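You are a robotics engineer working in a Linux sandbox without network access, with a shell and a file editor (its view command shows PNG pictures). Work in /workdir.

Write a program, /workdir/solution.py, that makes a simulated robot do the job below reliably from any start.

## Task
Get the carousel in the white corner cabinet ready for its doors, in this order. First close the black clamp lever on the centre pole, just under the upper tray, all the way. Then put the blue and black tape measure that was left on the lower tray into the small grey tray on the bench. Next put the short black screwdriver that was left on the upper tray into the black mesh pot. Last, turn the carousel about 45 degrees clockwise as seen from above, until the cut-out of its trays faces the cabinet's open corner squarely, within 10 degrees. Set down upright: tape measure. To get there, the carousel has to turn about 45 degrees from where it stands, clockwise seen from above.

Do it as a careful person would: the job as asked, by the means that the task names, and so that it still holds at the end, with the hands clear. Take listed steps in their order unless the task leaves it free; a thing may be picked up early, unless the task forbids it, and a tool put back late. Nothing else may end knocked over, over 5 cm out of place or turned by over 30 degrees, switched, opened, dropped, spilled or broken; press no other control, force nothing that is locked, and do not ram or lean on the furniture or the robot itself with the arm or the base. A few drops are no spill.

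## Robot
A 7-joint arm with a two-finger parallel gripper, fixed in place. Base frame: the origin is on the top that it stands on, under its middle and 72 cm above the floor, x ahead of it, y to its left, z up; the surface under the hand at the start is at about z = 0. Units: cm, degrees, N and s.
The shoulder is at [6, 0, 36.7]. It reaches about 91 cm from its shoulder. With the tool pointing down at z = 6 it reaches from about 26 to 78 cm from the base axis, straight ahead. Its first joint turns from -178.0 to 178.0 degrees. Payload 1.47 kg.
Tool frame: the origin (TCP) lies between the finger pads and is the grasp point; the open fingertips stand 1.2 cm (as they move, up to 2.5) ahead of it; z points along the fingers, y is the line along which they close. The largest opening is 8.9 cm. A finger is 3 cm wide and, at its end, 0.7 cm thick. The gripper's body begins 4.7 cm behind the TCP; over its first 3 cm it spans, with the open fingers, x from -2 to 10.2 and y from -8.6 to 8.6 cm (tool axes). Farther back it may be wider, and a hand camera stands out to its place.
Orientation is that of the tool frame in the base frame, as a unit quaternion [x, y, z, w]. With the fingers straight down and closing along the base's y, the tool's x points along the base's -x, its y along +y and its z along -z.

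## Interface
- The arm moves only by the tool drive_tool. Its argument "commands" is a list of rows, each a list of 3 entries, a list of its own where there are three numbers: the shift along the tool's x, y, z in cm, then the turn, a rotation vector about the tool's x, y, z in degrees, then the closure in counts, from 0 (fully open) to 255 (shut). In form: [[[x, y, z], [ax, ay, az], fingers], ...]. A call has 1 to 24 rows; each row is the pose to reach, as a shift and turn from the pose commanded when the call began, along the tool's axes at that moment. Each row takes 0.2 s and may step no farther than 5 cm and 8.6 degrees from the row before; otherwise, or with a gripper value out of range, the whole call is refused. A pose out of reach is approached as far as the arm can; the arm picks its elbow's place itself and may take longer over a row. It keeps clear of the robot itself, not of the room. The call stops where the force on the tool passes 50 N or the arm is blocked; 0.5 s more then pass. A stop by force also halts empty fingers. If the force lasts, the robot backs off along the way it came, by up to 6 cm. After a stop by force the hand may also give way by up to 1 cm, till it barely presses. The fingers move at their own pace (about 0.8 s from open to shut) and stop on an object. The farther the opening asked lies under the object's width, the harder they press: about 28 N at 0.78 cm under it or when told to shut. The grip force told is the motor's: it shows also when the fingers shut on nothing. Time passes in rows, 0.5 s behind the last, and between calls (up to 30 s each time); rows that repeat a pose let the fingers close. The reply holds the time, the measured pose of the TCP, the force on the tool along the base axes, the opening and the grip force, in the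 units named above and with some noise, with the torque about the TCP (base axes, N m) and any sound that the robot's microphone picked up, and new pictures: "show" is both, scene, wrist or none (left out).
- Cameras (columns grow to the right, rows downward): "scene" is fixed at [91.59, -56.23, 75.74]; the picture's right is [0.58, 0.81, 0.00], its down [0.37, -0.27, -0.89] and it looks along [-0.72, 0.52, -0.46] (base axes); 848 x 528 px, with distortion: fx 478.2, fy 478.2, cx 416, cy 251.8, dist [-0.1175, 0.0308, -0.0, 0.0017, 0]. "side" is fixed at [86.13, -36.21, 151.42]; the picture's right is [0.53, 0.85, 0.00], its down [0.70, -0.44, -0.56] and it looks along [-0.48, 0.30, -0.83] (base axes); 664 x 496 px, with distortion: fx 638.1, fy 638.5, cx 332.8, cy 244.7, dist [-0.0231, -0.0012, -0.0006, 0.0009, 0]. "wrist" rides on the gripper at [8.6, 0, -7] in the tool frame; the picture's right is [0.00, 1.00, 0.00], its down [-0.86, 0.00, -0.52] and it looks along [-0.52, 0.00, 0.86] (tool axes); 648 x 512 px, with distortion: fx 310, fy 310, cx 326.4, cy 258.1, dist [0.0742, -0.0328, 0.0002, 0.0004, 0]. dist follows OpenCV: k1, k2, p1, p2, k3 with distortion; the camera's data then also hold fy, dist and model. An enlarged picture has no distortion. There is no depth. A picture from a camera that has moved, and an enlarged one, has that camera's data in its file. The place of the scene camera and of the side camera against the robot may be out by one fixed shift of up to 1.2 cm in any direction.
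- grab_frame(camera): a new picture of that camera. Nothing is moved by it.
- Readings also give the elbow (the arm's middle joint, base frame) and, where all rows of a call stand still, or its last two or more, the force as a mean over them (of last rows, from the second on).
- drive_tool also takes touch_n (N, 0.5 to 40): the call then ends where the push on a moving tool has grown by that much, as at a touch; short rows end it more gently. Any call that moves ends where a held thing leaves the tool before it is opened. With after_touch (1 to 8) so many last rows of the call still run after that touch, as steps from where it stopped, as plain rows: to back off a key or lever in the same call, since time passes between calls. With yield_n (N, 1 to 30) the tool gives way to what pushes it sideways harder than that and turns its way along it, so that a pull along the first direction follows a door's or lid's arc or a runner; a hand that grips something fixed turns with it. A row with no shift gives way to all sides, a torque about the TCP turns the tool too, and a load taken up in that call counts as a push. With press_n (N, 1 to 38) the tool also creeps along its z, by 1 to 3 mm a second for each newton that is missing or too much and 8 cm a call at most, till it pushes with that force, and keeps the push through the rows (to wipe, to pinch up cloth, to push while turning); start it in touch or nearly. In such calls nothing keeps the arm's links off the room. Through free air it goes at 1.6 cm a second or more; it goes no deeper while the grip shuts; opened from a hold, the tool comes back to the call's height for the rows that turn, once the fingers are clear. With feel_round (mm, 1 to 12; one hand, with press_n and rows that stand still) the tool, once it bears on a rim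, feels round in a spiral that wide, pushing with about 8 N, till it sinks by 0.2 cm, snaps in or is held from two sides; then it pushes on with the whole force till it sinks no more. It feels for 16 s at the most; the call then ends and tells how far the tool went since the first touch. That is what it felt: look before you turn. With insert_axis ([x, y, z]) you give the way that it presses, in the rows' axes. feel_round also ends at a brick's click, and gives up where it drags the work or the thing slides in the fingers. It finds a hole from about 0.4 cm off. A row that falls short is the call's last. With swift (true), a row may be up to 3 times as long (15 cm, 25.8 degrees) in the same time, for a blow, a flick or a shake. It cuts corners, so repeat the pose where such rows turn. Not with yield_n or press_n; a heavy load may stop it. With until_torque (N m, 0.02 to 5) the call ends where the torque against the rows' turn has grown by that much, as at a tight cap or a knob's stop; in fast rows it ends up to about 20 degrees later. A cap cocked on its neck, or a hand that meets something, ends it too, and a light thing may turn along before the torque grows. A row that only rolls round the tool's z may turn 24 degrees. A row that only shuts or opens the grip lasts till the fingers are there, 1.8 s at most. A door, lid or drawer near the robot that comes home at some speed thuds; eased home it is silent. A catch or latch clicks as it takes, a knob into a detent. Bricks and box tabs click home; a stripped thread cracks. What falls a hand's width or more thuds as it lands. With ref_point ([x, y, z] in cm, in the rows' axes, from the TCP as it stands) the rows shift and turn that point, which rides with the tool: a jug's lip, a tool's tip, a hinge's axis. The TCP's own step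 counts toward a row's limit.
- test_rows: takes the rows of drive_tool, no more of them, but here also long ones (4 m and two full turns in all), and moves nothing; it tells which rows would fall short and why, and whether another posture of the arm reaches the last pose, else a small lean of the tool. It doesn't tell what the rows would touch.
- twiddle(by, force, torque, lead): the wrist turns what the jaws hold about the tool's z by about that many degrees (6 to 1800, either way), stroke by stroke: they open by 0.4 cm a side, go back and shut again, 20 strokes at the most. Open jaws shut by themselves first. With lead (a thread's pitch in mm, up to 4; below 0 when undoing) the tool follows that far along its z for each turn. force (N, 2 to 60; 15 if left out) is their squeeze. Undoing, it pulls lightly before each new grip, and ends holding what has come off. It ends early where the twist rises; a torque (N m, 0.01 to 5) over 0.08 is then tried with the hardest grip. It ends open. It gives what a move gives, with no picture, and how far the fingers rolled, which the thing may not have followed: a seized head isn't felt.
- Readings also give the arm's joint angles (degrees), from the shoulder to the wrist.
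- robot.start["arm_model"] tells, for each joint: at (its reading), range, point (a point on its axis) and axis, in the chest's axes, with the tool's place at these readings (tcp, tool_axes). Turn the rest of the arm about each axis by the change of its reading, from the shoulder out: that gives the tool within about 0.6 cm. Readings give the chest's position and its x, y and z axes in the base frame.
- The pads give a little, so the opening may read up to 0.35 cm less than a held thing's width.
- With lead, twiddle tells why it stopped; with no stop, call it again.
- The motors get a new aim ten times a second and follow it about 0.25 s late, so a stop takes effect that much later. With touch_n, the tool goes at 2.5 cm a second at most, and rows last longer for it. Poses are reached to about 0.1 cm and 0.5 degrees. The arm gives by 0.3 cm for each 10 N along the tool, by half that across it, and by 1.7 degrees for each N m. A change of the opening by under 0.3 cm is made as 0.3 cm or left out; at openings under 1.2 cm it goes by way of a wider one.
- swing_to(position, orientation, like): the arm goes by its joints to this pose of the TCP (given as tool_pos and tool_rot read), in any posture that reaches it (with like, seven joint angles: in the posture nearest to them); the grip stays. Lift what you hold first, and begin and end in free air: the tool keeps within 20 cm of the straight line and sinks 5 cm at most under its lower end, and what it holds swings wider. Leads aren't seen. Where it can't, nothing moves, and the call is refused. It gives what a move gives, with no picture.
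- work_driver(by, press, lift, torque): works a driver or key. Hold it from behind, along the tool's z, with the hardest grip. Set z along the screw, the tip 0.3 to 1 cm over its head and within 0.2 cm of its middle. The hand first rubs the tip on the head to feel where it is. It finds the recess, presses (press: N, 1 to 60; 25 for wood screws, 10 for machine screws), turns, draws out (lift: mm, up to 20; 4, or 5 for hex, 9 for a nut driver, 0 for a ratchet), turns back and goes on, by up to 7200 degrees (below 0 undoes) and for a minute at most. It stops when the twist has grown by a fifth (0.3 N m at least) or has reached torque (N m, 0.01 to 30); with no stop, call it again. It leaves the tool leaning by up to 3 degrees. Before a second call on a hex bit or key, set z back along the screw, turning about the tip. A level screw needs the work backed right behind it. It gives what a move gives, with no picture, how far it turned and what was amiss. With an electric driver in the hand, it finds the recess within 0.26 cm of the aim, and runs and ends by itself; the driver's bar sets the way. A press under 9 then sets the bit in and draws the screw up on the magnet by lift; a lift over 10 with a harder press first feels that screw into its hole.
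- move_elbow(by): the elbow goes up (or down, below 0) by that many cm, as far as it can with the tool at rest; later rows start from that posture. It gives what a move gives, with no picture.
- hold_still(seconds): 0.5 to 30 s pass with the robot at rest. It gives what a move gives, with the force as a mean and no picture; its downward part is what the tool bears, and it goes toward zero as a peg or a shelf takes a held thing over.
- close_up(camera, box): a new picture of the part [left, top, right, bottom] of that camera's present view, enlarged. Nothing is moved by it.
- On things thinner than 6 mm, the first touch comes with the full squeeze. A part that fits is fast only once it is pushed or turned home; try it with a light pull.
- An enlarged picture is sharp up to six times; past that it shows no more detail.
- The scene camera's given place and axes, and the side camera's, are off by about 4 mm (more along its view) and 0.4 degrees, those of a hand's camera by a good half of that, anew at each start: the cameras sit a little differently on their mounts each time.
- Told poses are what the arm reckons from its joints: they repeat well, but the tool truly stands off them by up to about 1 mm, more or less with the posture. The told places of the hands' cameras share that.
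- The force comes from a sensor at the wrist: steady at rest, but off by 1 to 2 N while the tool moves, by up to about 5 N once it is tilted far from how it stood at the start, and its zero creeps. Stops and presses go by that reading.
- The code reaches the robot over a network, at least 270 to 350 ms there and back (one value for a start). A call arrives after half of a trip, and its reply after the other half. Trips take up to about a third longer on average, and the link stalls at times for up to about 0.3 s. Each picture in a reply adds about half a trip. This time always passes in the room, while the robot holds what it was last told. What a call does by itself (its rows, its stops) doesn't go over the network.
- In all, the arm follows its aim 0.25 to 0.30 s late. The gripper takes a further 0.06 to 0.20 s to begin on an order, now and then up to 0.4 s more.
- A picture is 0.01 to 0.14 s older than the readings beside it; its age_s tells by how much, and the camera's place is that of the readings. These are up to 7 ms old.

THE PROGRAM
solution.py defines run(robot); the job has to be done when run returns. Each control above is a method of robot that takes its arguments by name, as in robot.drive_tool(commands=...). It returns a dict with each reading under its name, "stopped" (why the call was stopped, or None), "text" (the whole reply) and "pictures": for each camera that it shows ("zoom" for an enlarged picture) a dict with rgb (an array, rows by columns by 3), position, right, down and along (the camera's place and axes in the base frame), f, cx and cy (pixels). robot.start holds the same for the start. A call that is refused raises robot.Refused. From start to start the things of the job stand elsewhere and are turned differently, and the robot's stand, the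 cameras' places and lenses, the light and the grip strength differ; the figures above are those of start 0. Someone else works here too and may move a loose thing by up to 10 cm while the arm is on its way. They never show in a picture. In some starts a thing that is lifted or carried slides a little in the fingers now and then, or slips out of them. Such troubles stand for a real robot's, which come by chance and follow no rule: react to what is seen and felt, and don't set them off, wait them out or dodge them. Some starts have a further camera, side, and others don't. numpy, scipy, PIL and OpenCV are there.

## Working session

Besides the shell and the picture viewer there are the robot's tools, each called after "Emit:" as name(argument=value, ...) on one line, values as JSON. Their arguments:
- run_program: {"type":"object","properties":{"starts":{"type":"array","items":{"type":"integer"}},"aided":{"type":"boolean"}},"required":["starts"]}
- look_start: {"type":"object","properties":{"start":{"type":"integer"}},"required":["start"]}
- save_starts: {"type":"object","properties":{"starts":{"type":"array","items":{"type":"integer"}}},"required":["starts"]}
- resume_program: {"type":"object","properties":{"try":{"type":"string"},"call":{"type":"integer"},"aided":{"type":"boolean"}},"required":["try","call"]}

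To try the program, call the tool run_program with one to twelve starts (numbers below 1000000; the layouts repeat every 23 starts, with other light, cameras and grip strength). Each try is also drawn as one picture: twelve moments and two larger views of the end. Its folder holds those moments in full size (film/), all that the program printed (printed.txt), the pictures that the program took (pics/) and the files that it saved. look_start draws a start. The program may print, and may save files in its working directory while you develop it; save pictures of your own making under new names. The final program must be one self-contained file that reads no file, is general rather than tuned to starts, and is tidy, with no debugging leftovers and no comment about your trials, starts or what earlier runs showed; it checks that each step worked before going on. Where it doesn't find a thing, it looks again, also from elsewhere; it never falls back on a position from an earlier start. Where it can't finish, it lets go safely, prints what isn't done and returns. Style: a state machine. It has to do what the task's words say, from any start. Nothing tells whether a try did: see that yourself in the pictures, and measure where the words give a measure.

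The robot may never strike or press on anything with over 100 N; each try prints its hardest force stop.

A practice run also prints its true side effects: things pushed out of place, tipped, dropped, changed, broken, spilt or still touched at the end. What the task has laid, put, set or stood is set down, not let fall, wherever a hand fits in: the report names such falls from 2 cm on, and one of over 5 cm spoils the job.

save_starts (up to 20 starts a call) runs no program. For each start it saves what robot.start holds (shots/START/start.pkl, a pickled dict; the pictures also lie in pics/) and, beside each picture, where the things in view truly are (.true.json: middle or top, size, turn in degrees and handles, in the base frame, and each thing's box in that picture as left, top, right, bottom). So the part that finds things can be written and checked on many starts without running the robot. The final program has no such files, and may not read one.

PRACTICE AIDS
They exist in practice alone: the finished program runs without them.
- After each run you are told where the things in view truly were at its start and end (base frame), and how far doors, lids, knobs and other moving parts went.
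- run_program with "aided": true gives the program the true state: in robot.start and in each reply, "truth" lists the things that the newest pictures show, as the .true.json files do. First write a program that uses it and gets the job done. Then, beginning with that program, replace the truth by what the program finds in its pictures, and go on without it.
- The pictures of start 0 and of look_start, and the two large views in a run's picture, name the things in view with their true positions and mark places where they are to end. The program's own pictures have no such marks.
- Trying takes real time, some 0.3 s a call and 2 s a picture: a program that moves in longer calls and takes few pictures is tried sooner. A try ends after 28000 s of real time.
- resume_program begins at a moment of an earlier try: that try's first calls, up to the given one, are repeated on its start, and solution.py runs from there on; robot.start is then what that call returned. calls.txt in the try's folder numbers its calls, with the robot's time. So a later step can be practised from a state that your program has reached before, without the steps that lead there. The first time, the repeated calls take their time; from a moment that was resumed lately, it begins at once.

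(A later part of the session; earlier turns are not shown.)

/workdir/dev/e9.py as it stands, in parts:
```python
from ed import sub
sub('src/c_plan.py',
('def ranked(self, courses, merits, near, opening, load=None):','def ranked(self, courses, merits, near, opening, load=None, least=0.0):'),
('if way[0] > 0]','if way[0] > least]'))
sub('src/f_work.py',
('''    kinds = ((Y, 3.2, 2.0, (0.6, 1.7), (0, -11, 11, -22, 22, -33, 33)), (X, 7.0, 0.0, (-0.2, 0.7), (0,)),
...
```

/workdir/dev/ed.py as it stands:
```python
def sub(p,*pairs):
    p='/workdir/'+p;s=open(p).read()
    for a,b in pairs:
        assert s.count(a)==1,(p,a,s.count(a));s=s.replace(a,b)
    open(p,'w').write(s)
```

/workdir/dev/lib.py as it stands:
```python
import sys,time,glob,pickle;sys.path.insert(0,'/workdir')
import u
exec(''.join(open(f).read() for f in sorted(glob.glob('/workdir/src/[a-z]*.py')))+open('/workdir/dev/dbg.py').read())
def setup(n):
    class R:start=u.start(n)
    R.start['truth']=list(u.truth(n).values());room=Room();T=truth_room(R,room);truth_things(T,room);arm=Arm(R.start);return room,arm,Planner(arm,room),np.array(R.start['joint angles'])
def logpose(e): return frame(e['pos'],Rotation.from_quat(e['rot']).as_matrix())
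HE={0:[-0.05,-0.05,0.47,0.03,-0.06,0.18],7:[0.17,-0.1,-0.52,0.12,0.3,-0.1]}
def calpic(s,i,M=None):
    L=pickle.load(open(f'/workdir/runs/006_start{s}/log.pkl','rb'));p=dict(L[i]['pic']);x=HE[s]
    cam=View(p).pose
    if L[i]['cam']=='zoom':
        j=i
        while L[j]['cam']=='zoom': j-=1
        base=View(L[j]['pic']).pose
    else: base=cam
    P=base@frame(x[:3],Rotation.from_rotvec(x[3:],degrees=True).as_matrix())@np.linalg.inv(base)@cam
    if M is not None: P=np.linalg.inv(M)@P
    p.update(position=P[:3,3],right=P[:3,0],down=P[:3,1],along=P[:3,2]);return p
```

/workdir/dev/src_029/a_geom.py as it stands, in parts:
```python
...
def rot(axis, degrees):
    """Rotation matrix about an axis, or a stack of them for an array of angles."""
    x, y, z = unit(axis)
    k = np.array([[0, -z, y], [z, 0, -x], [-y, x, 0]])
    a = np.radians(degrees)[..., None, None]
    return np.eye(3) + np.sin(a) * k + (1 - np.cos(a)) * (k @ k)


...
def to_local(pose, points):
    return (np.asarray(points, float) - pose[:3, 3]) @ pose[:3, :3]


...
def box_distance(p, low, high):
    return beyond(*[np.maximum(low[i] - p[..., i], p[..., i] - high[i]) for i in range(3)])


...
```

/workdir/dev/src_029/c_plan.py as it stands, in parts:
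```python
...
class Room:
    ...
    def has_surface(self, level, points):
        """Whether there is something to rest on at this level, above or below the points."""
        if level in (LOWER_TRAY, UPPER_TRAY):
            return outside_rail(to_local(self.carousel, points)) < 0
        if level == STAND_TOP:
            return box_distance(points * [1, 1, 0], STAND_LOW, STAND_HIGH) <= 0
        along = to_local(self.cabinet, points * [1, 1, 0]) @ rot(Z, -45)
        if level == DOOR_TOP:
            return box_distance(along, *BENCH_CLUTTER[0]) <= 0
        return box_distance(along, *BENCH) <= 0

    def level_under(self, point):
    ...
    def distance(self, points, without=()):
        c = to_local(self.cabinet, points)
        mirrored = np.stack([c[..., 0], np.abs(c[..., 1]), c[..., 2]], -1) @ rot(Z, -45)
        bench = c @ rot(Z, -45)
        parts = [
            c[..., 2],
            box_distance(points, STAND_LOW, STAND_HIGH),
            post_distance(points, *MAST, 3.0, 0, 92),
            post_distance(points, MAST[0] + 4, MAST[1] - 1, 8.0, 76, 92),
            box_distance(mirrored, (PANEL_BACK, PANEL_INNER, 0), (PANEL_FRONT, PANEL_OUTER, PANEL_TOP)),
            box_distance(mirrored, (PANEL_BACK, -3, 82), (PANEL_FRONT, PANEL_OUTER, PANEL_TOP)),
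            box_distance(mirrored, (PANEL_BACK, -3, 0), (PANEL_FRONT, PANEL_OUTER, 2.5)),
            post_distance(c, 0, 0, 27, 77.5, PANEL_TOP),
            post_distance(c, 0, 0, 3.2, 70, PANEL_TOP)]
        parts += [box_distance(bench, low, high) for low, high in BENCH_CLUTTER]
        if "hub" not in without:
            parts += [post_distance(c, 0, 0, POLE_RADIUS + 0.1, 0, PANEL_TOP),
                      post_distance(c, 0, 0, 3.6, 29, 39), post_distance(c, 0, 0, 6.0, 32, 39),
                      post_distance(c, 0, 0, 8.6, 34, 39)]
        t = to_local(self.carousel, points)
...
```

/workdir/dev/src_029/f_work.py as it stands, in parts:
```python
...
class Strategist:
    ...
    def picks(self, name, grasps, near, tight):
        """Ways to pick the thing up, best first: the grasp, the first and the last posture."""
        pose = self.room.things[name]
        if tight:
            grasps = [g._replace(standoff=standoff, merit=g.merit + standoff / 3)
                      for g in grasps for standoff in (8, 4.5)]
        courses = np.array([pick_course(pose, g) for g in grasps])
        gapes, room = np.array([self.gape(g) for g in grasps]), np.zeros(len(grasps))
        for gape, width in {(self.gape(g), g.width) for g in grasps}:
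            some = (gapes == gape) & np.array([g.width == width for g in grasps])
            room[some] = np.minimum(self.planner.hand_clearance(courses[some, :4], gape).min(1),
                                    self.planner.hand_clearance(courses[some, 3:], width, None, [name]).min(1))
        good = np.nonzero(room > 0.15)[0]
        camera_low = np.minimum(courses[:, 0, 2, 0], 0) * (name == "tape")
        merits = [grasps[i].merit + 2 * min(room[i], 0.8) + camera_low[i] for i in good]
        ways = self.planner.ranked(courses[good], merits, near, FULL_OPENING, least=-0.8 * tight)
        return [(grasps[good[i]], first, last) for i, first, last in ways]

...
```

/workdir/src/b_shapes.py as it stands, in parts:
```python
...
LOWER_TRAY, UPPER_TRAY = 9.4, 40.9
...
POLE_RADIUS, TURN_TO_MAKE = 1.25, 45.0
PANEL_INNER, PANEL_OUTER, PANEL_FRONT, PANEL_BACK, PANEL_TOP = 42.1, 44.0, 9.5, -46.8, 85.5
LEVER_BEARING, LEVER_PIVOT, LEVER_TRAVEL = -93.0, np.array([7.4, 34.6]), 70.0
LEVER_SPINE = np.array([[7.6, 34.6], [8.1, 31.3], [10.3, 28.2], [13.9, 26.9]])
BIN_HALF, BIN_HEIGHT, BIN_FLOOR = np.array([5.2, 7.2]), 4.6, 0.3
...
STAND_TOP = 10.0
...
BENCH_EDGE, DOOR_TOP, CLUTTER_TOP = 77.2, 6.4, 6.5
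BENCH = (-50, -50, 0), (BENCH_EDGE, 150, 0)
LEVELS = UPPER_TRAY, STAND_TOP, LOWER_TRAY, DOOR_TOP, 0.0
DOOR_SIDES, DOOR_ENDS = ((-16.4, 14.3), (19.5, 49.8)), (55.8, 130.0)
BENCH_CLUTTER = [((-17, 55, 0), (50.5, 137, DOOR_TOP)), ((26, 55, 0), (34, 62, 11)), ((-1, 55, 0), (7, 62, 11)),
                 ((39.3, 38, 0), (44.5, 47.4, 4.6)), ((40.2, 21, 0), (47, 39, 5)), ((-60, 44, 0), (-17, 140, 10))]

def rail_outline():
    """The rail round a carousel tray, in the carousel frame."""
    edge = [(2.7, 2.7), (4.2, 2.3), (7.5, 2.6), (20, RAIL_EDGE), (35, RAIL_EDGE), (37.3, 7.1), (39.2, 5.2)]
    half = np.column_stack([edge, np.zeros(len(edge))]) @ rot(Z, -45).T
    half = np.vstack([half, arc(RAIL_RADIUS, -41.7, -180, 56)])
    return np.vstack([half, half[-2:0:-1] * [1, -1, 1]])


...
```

```bash
cd /workdir && python3 - <<'E'
import sys;sys.path.insert(0,'dev')
from ed import sub
sub('src/b_shapes.py',
("PANEL_INNER, PANEL_OUTER, PANEL_FRONT, PANEL_BACK, PANEL_TOP = 42.1, 44.0, 9.5, -46.8, 85.5\n",
 "PANEL_INNER, PANEL_OUTER, PANEL_FRONT, PANEL_BACK, PANEL_TOP = 42.1, 44.0, 9.5, -46.8, 85.5\nCABINET_FLOOR = 1.6\n"),
("LEVELS = UPPER_TRAY, STAND_TOP, LOWER_TRAY, DOOR_TOP, 0.0","LEVELS = UPPER_TRAY, STAND_TOP, LOWER_TRAY, DOOR_TOP, CABINET_FLOOR, 0.0"))
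sub('src/c_plan.py',
("""        along = to_local(self.cabinet, points * [1, 1, 0]) @ rot(Z, -45)
        if level == DOOR_TOP:
            return box_distance(along, *BENCH_CLUTTER[0]) <= 0
        return box_distance(along, *BENCH) <= 0
""","""        c = to_local(self.cabinet, points * [1, 1, 0])
        if level == DOOR_TOP:
            return box_distance(c @ rot(Z, -45), *BENCH_CLUTTER[0]) <= 0
        in_cabinet = box_distance(folded(c), *FLOOR_PANEL) <= 0
        return in_cabinet if level == CABINET_FLOOR else ~in_cabinet & (box_distance(c @ rot(Z, -45), *BENCH) <= 0)
"""),
("""        mirrored = np.stack([c[..., 0], np.abs(c[..., 1]), c[..., 2]], -1) @ rot(Z, -45)
        bench = c @ rot(Z, -45)
""","""        mirrored, bench = folded(c), c @ rot(Z, -45)
"""),
("box_distance(mirrored, (PANEL_BACK, -3, 0), (PANEL_FRONT, PANEL_OUTER, 2.5)),","box_distance(mirrored, *FLOOR_PANEL),"))
sub('src/b_shapes.py',
("CABINET_FLOOR = 1.6\n","CABINET_FLOOR = 1.6\nFLOOR_PANEL = (PANEL_BACK, -3, 0), (PANEL_FRONT, PANEL_OUTER, CABINET_FLOOR)\n"),
('''def rail_outline():''','''def folded(p):
    """Points of the cabinet frame, mirrored into its left wing, with y along that wing."""
    return np.stack([p[..., 0], np.abs(p[..., 1]), p[..., 2]], -1) @ rot(Z, -45)


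def rail_outline():'''))
E
cd dev && export OMP_NUM_THREADS=1 && time python3 g8.py tape driver
```

```text
 0 tape (34 -0) yaw -142 | w3 tw0 lean 52 cam+1 gap 1.1 -> tool 52 gap 1.36 tip 3.7 3.5s
 1 tape (34 -1) yaw -152 | w3 tw0 lean 52 cam+1 gap 1.1 -> tool 52 gap 1.36 tip 3.7 3.6s
 2 tape (15 -3) yaw   12 | w3 tw0 lean 68 cam+1 gap 1.1 -> tool 68 gap 0.25 tip 3.6 4.8s
 3 tape (32 -13) yaw  164 | w3 tw22 lean 52 cam-1 gap 1.1 -> tool 52 gap 0.61 tip 3.7 7.5s
 4 tape (24 -11) yaw -101 | w3 tw0 lean 52 cam+1 gap 1.2 -> tool 52 gap 1.01 tip 3.6 7.4s
 5 tape (30 -15) yaw   29 | w3 tw0 lean 52 cam+1 gap 0.6 -> tool 52 gap 1.36 tip 3.7 5.9s
 6 tape (23 -4) yaw  -42 | w7 tw0 lean 52 cam+1 gap 0.8 -> tool 52 gap 1.14 tip 3.7 11.2s
 7 tape (16 1) yaw  170 | w3 tw0 lean 60 cam+1 gap 0.4 -> tool 60 gap 1.01 tip 3.7 5.6s
 8 tape (21 -11) yaw   36 | w3 tw0 lean 60 cam+1 gap 1.1 -> tool 60 gap 0.41 tip 3.6 4.3s
 9 tape (26 -3) yaw -179 | w3 tw0 lean 52 cam+1 gap 1.1 -> tool 52 gap 1.04 tip 3.6 3.6s
10 tape (22 -5) yaw  104 | w7 tw0 lean 52 cam+1 gap 0.7 -> tool 52 gap 0.28 tip 3.6 8.1s
11 tape (33 -7) yaw  135 | w3 tw0 lean 60 cam+1 gap 1.1 -> tool 60 gap 0.41 tip 3.6 5.6s
12 tape (13 -7) yaw  -92 | w3 tw11 lean 52 cam+1 gap 0.7 -> tool 52 gap 1.26 tip 3.7 9.2s
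13 tape (31 -7) yaw   78 | w3 tw-11 lean 52 cam+1 gap 0.6 -> tool 52 gap 1.04 tip 3.6 4.5s
14 tape (26 -7) yaw -108 | w3 tw-22 lean 60 cam+1 gap 1.0 -> tool 60 gap 0.41 tip 3.7 8.0s
15 tape (29 2) yaw  162 | w3 tw11 lean 52 cam+1 gap 0.6 -> tool 52 gap 2.09 tip 3.7 4.0s
16 tape (17 -12) yaw -154 | w3 tw0 lean 60 cam+1 gap 1.1 -> tool 60 gap 1.00 tip 3.7 4.5s
17 tape (20 -10) yaw  180 | w3 tw11 lean 60 cam+1 gap 1.2 -> tool 60 gap 1.00 tip 3.7 4.9s
18 tape (28 -3) yaw  138 | w7 tw0 lean 52 cam+1 gap 0.8 -> tool 52 gap 1.14 tip 3.7 5.4s
19 tape (31 -1) yaw   24 | w3 tw0 lean 45 cam+1 gap 0.8 -> tool 45 gap 1.72 tip 3.7 3.9s
20 tape (12 -4) yaw -120 | w3 tw-11 lean 60 cam+1 gap 0.9 -> tool 60 gap 1.41 tip 3.7 6.3s
21 tape (20 -10) yaw   29 | w3 tw0 lean 60 cam+1 gap 1.1 -> tool 60 gap 0.66 tip 3.6 3.2s
22 tape (26 -15) yaw  101 | w3 tw-11 lean 60 cam+1 gap 1.1 -> tool 60 gap 0.66 tip 3.6 3.1s
 0 driver (24 -8) yaw  -51 | w4 tw0 lean 30 cam-1 gap 0.9 -> tool 30 STAGED| w4 tw0 lean 16 cam-1 gap 1.0 -> tool 57 gap 0.68 tip 2.1 8.2s
 1 driver (21 -13) yaw  152 | w5 tw0 lean 45 cam+1 gap 0.6 -> tool 45 STAGED| w4 tw0 lean 16 cam+1 gap 1.0 -> tool 57 gap 0.68 tip 2.1 4.6s
 2 driver (26 -1) yaw   32 | w4 tw0 lean 30 cam+1 gap 0.9 -> tool 30 STAGED| w4 tw0 lean 24 cam-1 gap 1.0 -> tool 49 gap 0.64 tip 2.1 6.9s
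 3 driver (18 -2) yaw  160 | w4 tw0 lean 32 cam-1 gap 0.9 -> tool 41 gap 0.59 tip 2.1 2.8s
 4 driver (16 -9) yaw -166 | w4 tw0 lean 32 cam+1 gap 0.9 -> tool 51 gap 0.58 tip 2.1 2.0s
 5 driver (34 -4) yaw  -59 | w4 tw0 lean 40 cam+1 gap 0.4 -> tool 43 gap 0.84 tip 2.6 2.6s
 6 driver (17 -2) yaw -146 | w4 tw0 lean 32 cam+1 gap 0.9 -> tool 51 gap 0.58 tip 2.1 2.0s
 7 driver (12 -11) yaw -129 | w4 tw0 lean 40 cam+1 gap 0.9 -> tool 43 gap 0.84 tip 2.6 2.3s
 8 driver (29 -3) yaw   87 | w4 tw0 lean 16 cam-1 gap 1.0 -> tool 57 gap 0.68 tip 2.1 2.4s
 9 driver (27 -0) yaw  -56 | w4 tw0 lean 30 cam-1 gap 0.9 -> tool 30 STAGED| w4 tw0 lean 24 cam+1 gap 1.0 -> tool 49 gap 0.64 tip 2.1 7.0s
10 driver (16 2) yaw   66 | w5 tw0 lean 45 cam+1 gap 0.6 -> tool 45 STAGED| w4 tw0 lean 24 cam+1 gap 1.0 -> tool 49 gap 0.64 tip 2.1 4.6s
11 driver (27 -10) yaw  106 | w4 tw0 lean 45 cam+1 gap 0.9 -> tool 45 STAGED| w4 tw0 lean 24 cam+1 gap 1.0 -> tool 49 gap 0.64 tip 2.1 5.2s
12 driver (26 -15) yaw -103 | w4 tw0 lean 40 cam+1 gap 0.9 -> tool 43 gap 0.84 tip 2.6 1.9s
13 driver (25 -10) yaw -129 | w4 tw0 lean 32 cam+1 gap 0.9 -> tool 61 gap 0.71 tip 2.6 1.9s
14 driver (19 -11) yaw  -35 | w4 tw0 lean 30 cam-1 gap 0.9 -> tool 30 STAGED| w4 tw0 lean 16 cam-1 gap 1.0 -> tool 57 gap 0.68 tip 2.1 9.7s
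15 driver (35 -1) yaw  -63 | w4 tw0 lean 0 cam+1 gap 0.9 -> tool 73 gap 0.79 tip 2.6 1.9s
16 driver (27 -12) yaw -115 | w4 tw0 lean 24 cam+1 gap 1.0 -> tool 59 gap 0.62 tip 2.1 1.9s
17 driver (22 4) yaw   55 | w4 tw0 lean 30 cam+1 gap 0.4 -> tool 30 STAGED| w4 tw0 lean 24 cam+1 gap 1.0 -> tool 49 gap 0.64 tip 2.1 8.3s
18 driver (28 -13) yaw -100 | w4 tw0 lean 40 cam+1 gap 0.9 -> tool 43 gap 0.84 tip 2.6 2.3s
19 driver (18 -1) yaw -145 | w4 tw0 lean 32 cam+1 gap 0.9 -> tool 41 gap 0.59 tip 2.1 2.3s
20 driver (13 -14) yaw -152 | w4 tw0 lean 40 cam+1 gap 0.9 -> tool 43 gap 0.82 tip 2.6 2.3s
21 driver (17 -6) yaw -138 | w4 tw0 lean 32 cam+1 gap 0.9 -> tool 51 gap 0.58 tip 2.1 2.2s
22 driver (21 -5) yaw   37 | w4 tw0 lean 45 cam+1 gap 0.9 -> tool 45 STAGED| w4 tw0 lean 24 cam+1 gap 1.0 -> tool 39 gap 0.70 tip 2.6 5.0s
real	1m51.765s
user	3m34.815s
sys	0m1.965s
```

```bash
cd /workdir && cat dev/rundrop.py; cat dev/sheet.py; for i in 101 102 103 104 105 106 107 108 109 110; do echo == $i; grep -h "setback\|Not done\|DROP\|job is done" runs/029_start$i/full.txt | cut -c1-150 | head -12; done
```

```text
def _report(eyes,name,pose):
    T={t['name']:t for t in eyes.robot.log[-1]['truth'] or []}
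    if pose is None: print('    spot',name,None);return
    o=''
    if NAMES[name] in T:
        t=T[NAMES[name]];TP=truth_pose(t,name);o='err %s yaw %.1f tilt %s'%(np.round((pose[:3,3]-TP[:3,3]),2),wrap(bearing(pose[:3,0])-bearing(TP[:3,0]),180 if name=='bin' else 360),t.get('tilt'))
    print('    spot',name,np.round(pose[:3,3],1),'%.0f'%bearing(pose[:3,0]),'score %.2f'%Finder(name,eyes.view(eyes.robot.log[-1]['pic'])).score(pose),o)
def _wrap(cls,n,after):
    f=getattr(cls,n)
    def g(s,*a,**k):
        if hasattr(s,'robot') and n not in('study_tray','square_up','spot'): s.robot.tag=n+' '+' '.join(x for x in a if isinstance(x,str))
        t=time.process_time();r=f(s,*a,**k);after(s,r,time.process_time()-t,*a);return r
    setattr(cls,n,g)
def _cab(s):
    room=s.room;o='    cab %s yaw %.2f turn %.2f mount %s'%(np.round(room.cabinet[:2,3],2),bearing(room.cabinet[:3,0]),room.turn,np.round(s.ribs.error,2))
    T={t['name']:t for t in s.robot.log[-1]['truth'] or []}
    if 'carousel' in T: o+=' true %s %.1f'%(T['carousel']['pivot'][:2],T['carousel']['now'])
    print(o)
_wrap(Eyes,'find',lambda s,r,t,n:_report(s,n,r))
_wrap(Eyes,'confirm',lambda s,r,t,n:_report(s,n,r))
_wrap(Eyes,'study_tray',lambda s,r,t,*a:(print('    study',r),_cab(s)))
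_wrap(Eyes,'square_up',lambda s,r,t:_cab(s))
_wrap(Eyes,'measure_lever',lambda s,r,t:print('    lever',r))
_wrap(Eyes,'tape_is_in_bin',lambda s,r,t:(print('    in bin',r),_report(s,'tape',s.room.things['tape'])))
_wrap(Eyes,'driver_is_in_pot',lambda s,r,t:print('    in pot',r))
_wrap(Strategist,'transfer',lambda s,r,t,n,q,f:print('    grasp w',r[0].width,'twist',r[0].twist,'flat',r[0].flat,'lean %.0f'%np.degrees(np.arccos(-(s.room.things[n]@r[0].tool)[2,2])),'cam',np.sign((s.room.things[n]@r[0].tool)[2,0]),'staged',bool(r[2]),'%.1fs'%t))
def _inhand(job,r,t,*a):
    T={t['name']:t for t in job.hand.robot.log[-1]['truth'] or []}
def _peek(s,r,t,n):
    T={t['name']:t for t in s.robot.log[-1]['truth'] or []};k=NAMES['tape' if n=='bin' else 'driver']
    if k in T and JOB: 
        d=to_local(s.hand.pose,T[k]['centre'])-np.linalg.inv(JOB[0].grasp.tool)[:3,3]
        print('    inhand',np.round(d,2),'!!! slid' if np.linalg.norm(d)>0.6 else '')
_wrap(Eyes,'peek',_peek)
_wrap(Eyes,'changed_grasp',lambda s,r,t,n,g:print('    changed',None if r is None else np.round(np.hstack(offset(g,r)),1)))
JOB=[]
def run(robot):
    robot=Tap(robot)
    import io,sys,contextlib,traceback
    buf=io.StringIO()
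    try:
        with contextlib.redirect_stdout(buf):
            try: JOB[:]=[Job(robot)];JOB[0].run()
            except Exception: print('CRASH',traceback.format_exc())
    finally:
        robot.save();open('full.txt','w').write(buf.getvalue())
        for l in buf.getvalue().split('\n'):
            if any(k in l for k in ('setback','!!!','Not done','job is done','REFUSED','Error','CRASH')): print(l[:150])
exec_run=None
_cmd=Hand.command
DROP={}
def _command(s,control,**k):
    r=_cmd(s,control,**k)
    if control=='swing_to' and s.load is not None and JOB:
        job=JOB[0];name=job.step
        if not DROP:
            R=np.random.default_rng(int(np.asarray(s.robot.start['pictures']['wrist']['rgb'],float).sum()))
            DROP.update(tape=int(R.integers(1,18)),driver=int(R.integers(1,15)))
        if name=='tape' or not job.stages: DROP[name]-=1
        if DROP[name]==0:
            DROP[name]=-1
            print('!!! test drop',name,'cab',np.round(to_local(job.room.cabinet,s.pose[:3,3])),np.round(s.pose[:3,3]))
            s.robot.drive_tool(commands=[[[0,0,0],[0,0,0],max(0,int(255*(1-(s.opening+1.5)/8.89)))]])
            s.robot.hold_still(seconds=0.5)
            s.note(s.robot.drive_tool(commands=[[[0,0,0],[0,0,0],255]]))
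    return r
Hand.command=_command
import sys,cv2,numpy as np,glob
ims=[];d=None
for n in sys.argv[1:]:
    if not n.isdigit(): d=n;continue
    f=glob.glob(f'/workdir/runs/{d}/pics/{int(n):03d}_*.png')[0];im=cv2.resize(cv2.imread(f),(400,316),interpolation=cv2.INTER_AREA)
    im=np.clip(255*(im/255.)**0.7,0,255).astype(np.uint8)
    cv2.putText(im,d[4:]+' '+f.split('/')[-1][:-4],(4,16),0,0.55,(0,255,255),1);ims.append(im)
while len(ims)%3: ims.append(ims[0]*0)
cv2.imwrite('/workdir/m.png',np.vstack([np.hstack(ims[i:i+3]) for i in range(0,len(ims),3)]))
== 101
  setback: the held thing left the fingers
  setback: the tape was not found
  setback: the tape was not found
  setback: the tape was not found
  setback: the tape was not found
  setback: the tape was not found
  setback: the tape was not found
  setback: the tape was not found
Not done: putting the tape measure into the grey tray; putting the screwdriver into the pot; turning the carousel square
== 102
  setback: the held thing left the fingers
  setback: the held thing left the fingers
The job is done.
== 103
  setback: the held thing left the fingers
  setback: the fingers did not close on the tape as expected
  setback: the held thing left the fingers
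  setback: no way was found to move the driver
The job is done.
== 104
  setback: the held thing left the fingers
  setback: no way was found to move the tape
  setback: no way was found to move the tape
  setback: no way was found to move the tape
  setback: no way was found to move the tape
  setback: no way was found to move the tape
  setback: no way was found to move the tape
  setback: no way was found to move the tape
Not done: putting the tape measure into the grey tray; putting the screwdriver into the pot; turning the carousel square
== 105
  setback: the tape has slid between the fingers
  setback: the held thing left the fingers
The job is done.
== 106
  setback: the held thing left the fingers
  setback: the tape is not where it was
  setback: the held thing left the fingers
The job is done.
== 107
  setback: swing_to was refused: it found no way there; nothing moved
  setback: the held thing left the fingers
  setback: no way was found to move the tape
  setback: no way was found to move the tape
  setback: no way was found to move the tape
  setback: no way was found to move the tape
  setback: no way was found to move the tape
  setback: no way was found to move the tape
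Not done: putting the tape measure into the grey tray; putting the screwdriver into the pot; turning the carousel square
== 108
  setback: the held thing left the fingers
  setback: the held thing left the fingers
The job is done.
== 109
  setback: the held thing left the fingers
  setback: the held thing left the fingers
  setback: no way was found to move the driver
  setback: no way was found to move the driver
  setback: no way was found to move the driver
  setback: no way was found to move the driver
  setback: no way was found to move the driver
  setback: no way was found to move the driver
Not done: putting the screwdriver into the pot; turning the carousel square
== 110
  setback: the held thing left the fingers
  setback: the held thing left the fingers
The job is done.
```

```bash
cd /workdir/dev && export OMP_NUM_THREADS=1 && time python3 g13.py tape any "range(60)" && time timeout 200 python3 g13.py driver 1.6 "range(16)" v
```

```text
 10 L 8 tape z0 up [ 0 -1  0] (40 28) yaw  146 gap 0.3  FAIL 3s
 13 L 6 tape z0 up [0 0 1] (38 9) yaw   71 gap 1.3  FAIL 5s
 14 L 3 tape z0 up [ 0 -1  0] (104 14) yaw  -73 gap 0.2  FAIL 3s
 16 L22 tape z0 up [ 0 -1  0] (41 -7) yaw   98 gap 1.3  FAIL 3s
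 18 L 6 tape z0 up [-1  0  0] (34 11) yaw  -67 gap 1.3  FAIL 3s
 20 L 6 tape z0 up [0 1 0] (37 10) yaw  -40 gap 1.3  FAIL 3s
 36 L19 tape z0 up [ 0 -1  0] (48 25) yaw  -86 gap 0.3  FAIL 3s
 56 L14 tape z0 up [0 0 1] (104 21) yaw  -18 gap 0.1  FAIL 5s
 59 L 3 tape z0 up [0 0 1] (30 8) yaw  148 gap 1.3  FAIL 5s
Counter({'z6 w7.0': 13, 'z0 FAIL': 9, 'z0 w7.0': 8, 'z6 w3.2': 7, 'z0 w3.2': 6, 'z6 w7.0 w7.0': 4, 'z0 w6.7 w7.0': 3, 'z9 w6.7 w7.0': 2, 'z9 w7.0': 2, 'z9 w3.2': 2, 'z0 w7.0 w7.0': 2, 'z2 w7.0 w7.0': 1, 'z9 w6.7 w3.2': 1}) 17.0
  0 L13 driver z2 up [0 0 1] (33 20) yaw  -56 gap 1.2 | w0.6 g1.3 t0 s8 lean 0 STAGE 1 | w3.5 g3.0 t0 s8 lean 32  5s
  1 L 8 driver z2 up [0 0 1] (25 19) yaw  -39 gap 1.2 | w5.0 g1.0 t0 s4 lean 15 STAGE 1 | w3.5 g3.0 t0 s8 lean 24  23s
  2 L 6 driver z2 up [0 0 1] (34 22) yaw    6 gap 0.8  FAIL 51s
  3 L14 driver z2 up [0 0 1] (29 17) yaw  136 gap 1.4 | w3.5 g3.0 t0 s8 lean 15 STAGE 1 | w3.5 g3.0 t0 s8 lean 32  7s
  4 L21 driver z2 up [0 0 1] (12 6) yaw  168 gap 0.7  FAIL 0s
  5 L 4 driver z2 up [0 0 1] (18 19) yaw -127 gap 1.2  FAIL 11s
  6 L 6 driver z2 up [0 0 1] (32 20) yaw   33 gap 0.8 | w3.5 g3.0 t0 s8 lean 0 STAGE 1 | w3.5 g3.0 t0 s8 lean 32  9s
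  7 L 9 driver z2 up [0 0 1] (23 11) yaw -156 gap 1.2  FAIL 1s
  8 L 9 driver z2 up [0 0 1] (20 11) yaw  148 gap 0.8  FAIL 0s
  9 L 3 driver z2 up [0 0 1] (10 4) yaw -108 gap 0.8  FAIL 0s
 10 L14 driver z2 up [0 0 1] (6 8) yaw   40 gap 0.7  FAIL 0s
 11 L 3 driver z2 up [0 0 1] (16 15) yaw   64 gap 1.2 | w0.6 g1.3 t0 s8 lean 0 STAGE 1 | w3.5 g3.0 t0 s8 lean 24  13s
 12 L20 driver z2 up [0 0 1] (20 8) yaw  -25 gap 0.8  FAIL 0s
 13 L 4 driver z2 up [0 0 1] (7 8) yaw   42 gap 0.9  FAIL 0s
 14 L 3 driver z2 up [0 0 1] (4 4) yaw  -45 gap 0.7  FAIL 0s
 15 L 9 driver z2 up [0 0 1] (20 9) yaw  -28 gap 1.1  FAIL 0s
Counter({'z2 FAIL': 11, 'z2 w0.6 w3.5': 2, 'z2 w3.5 w3.5': 2, 'z2 w5.0 w3.5': 1}) 51.0
real	2m0.672s
user	3m44.840s
sys	0m3.863s

real	1m7.083s
user	2m1.871s
sys	0m0.705s
```

```bash
cd /workdir/dev && export OMP_NUM_THREADS=1 && time timeout 570 python3 g13.py tape 9.4 "range(100)"
```

```text
  8 L17 tape z9 up [ 0 -1  0] (28 4) yaw   58 gap 0.5  FAIL 5s
  9 L 2 tape z9 up [ 0 -1  0] (33 2) yaw   18 gap 1.9  FAIL 9s
 12 L17 tape z9 up [0 0 1] (30 5) yaw  166 gap 0.7  FAIL 48s
 18 L 8 tape z9 up [0 1 0] (32 3) yaw -118 gap 1.1  FAIL 8s
 19 L 8 tape z9 up [0 1 0] (25 4) yaw -109 gap 0.6  FAIL 8s
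 42 L17 tape z9 up [ 0 -1  0] (36 2) yaw  -56 gap 0.9  FAIL 5s
 63 L 3 tape z9 up [0 1 0] (32 -15) yaw   -0 gap 1.4  FAIL 8s
 70 L21 tape z9 up [1 0 0] (25 2) yaw  -81 gap 1.8  FAIL 27s
 74 L21 tape z9 up [0 1 0] (23 2) yaw  -55 gap 0.6  FAIL 13s
 75 L 2 tape z9 up [0 1 0] (34 2) yaw   79 gap 2.1  FAIL 5s
Counter({'z9 w3.2': 31, 'z9 w7.0': 23, 'z9 w7.0 w7.0': 11, 'z9 FAIL': 10, 'z9 w6.7 w3.2': 10, 'z9 w6.7 w7.0': 8, 'z9 w3.2 w3.2': 5, 'z9 w7.0 w3.2': 2}) 48.0
real	7m40.342s
user	14m55.421s
sys	0m6.177s
```

```bash
cd /workdir && python3 - <<'E'
import sys;sys.path.insert(0,'dev')
from ed import sub
sub('src/f_work.py',("least=-0.8 * tight","least=-1.2 * tight"))
E
cd dev && export OMP_NUM_THREADS=1 && time timeout 570 python3 g13.py tape 9.4 "[8,9,12,18,19,42,63,70,74,75]" v
```

```text
  8 L17 tape z9 up [ 0 -1  0] (28 4) yaw   58 gap 0.5  FAIL 5s
  9 L 2 tape z9 up [ 0 -1  0] (33 2) yaw   18 gap 1.9 | w7.0 g3.0 t-12 s8 lean 30 STAGE 2 | w7.0 g3.0 t0 s8 lean 45  20s
 12 L17 tape z9 up [0 0 1] (30 5) yaw  166 gap 0.7 | w7.0 g3.0 t12 s4 lean 30  18s
 18 L 8 tape z9 up [0 1 0] (32 3) yaw -118 gap 1.1  FAIL 7s
 19 L 8 tape z9 up [0 1 0] (25 4) yaw -109 gap 0.6  FAIL 7s
 42 L17 tape z9 up [ 0 -1  0] (36 2) yaw  -56 gap 0.9  FAIL 5s
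 63 L 3 tape z9 up [0 1 0] (32 -15) yaw   -0 gap 1.4  FAIL 17s
 70 L21 tape z9 up [1 0 0] (25 2) yaw  -81 gap 1.8  FAIL 22s
 74 L21 tape z9 up [0 1 0] (23 2) yaw  -55 gap 0.6  FAIL 18s
 75 L 2 tape z9 up [0 1 0] (34 2) yaw   79 gap 2.1  FAIL 4s
Counter({'z9 FAIL': 8, 'z9 w7.0 w7.0': 1, 'z9 w7.0': 1}) 22.0
real	1m5.250s
user	2m0.883s
sys	0m1.709s
```

```bash
cd /workdir && cat src/[a-h]*.py > solution.py && python3 -m py_compile solution.py && awk 'length>120{print FILENAME": "FNR}' solution.py; (python3 -m pyflakes solution.py 2>&1 | head); grep -n -i "start [0-9]\|trial\|debug\|truth\|open(" solution.py; wc -l solution.py; md5sum solution.py
```

```text
python3.13: No module named pyflakes
1950 solution.py
cb7e5558e7feef7732992a5b17758b35  solution.py
```

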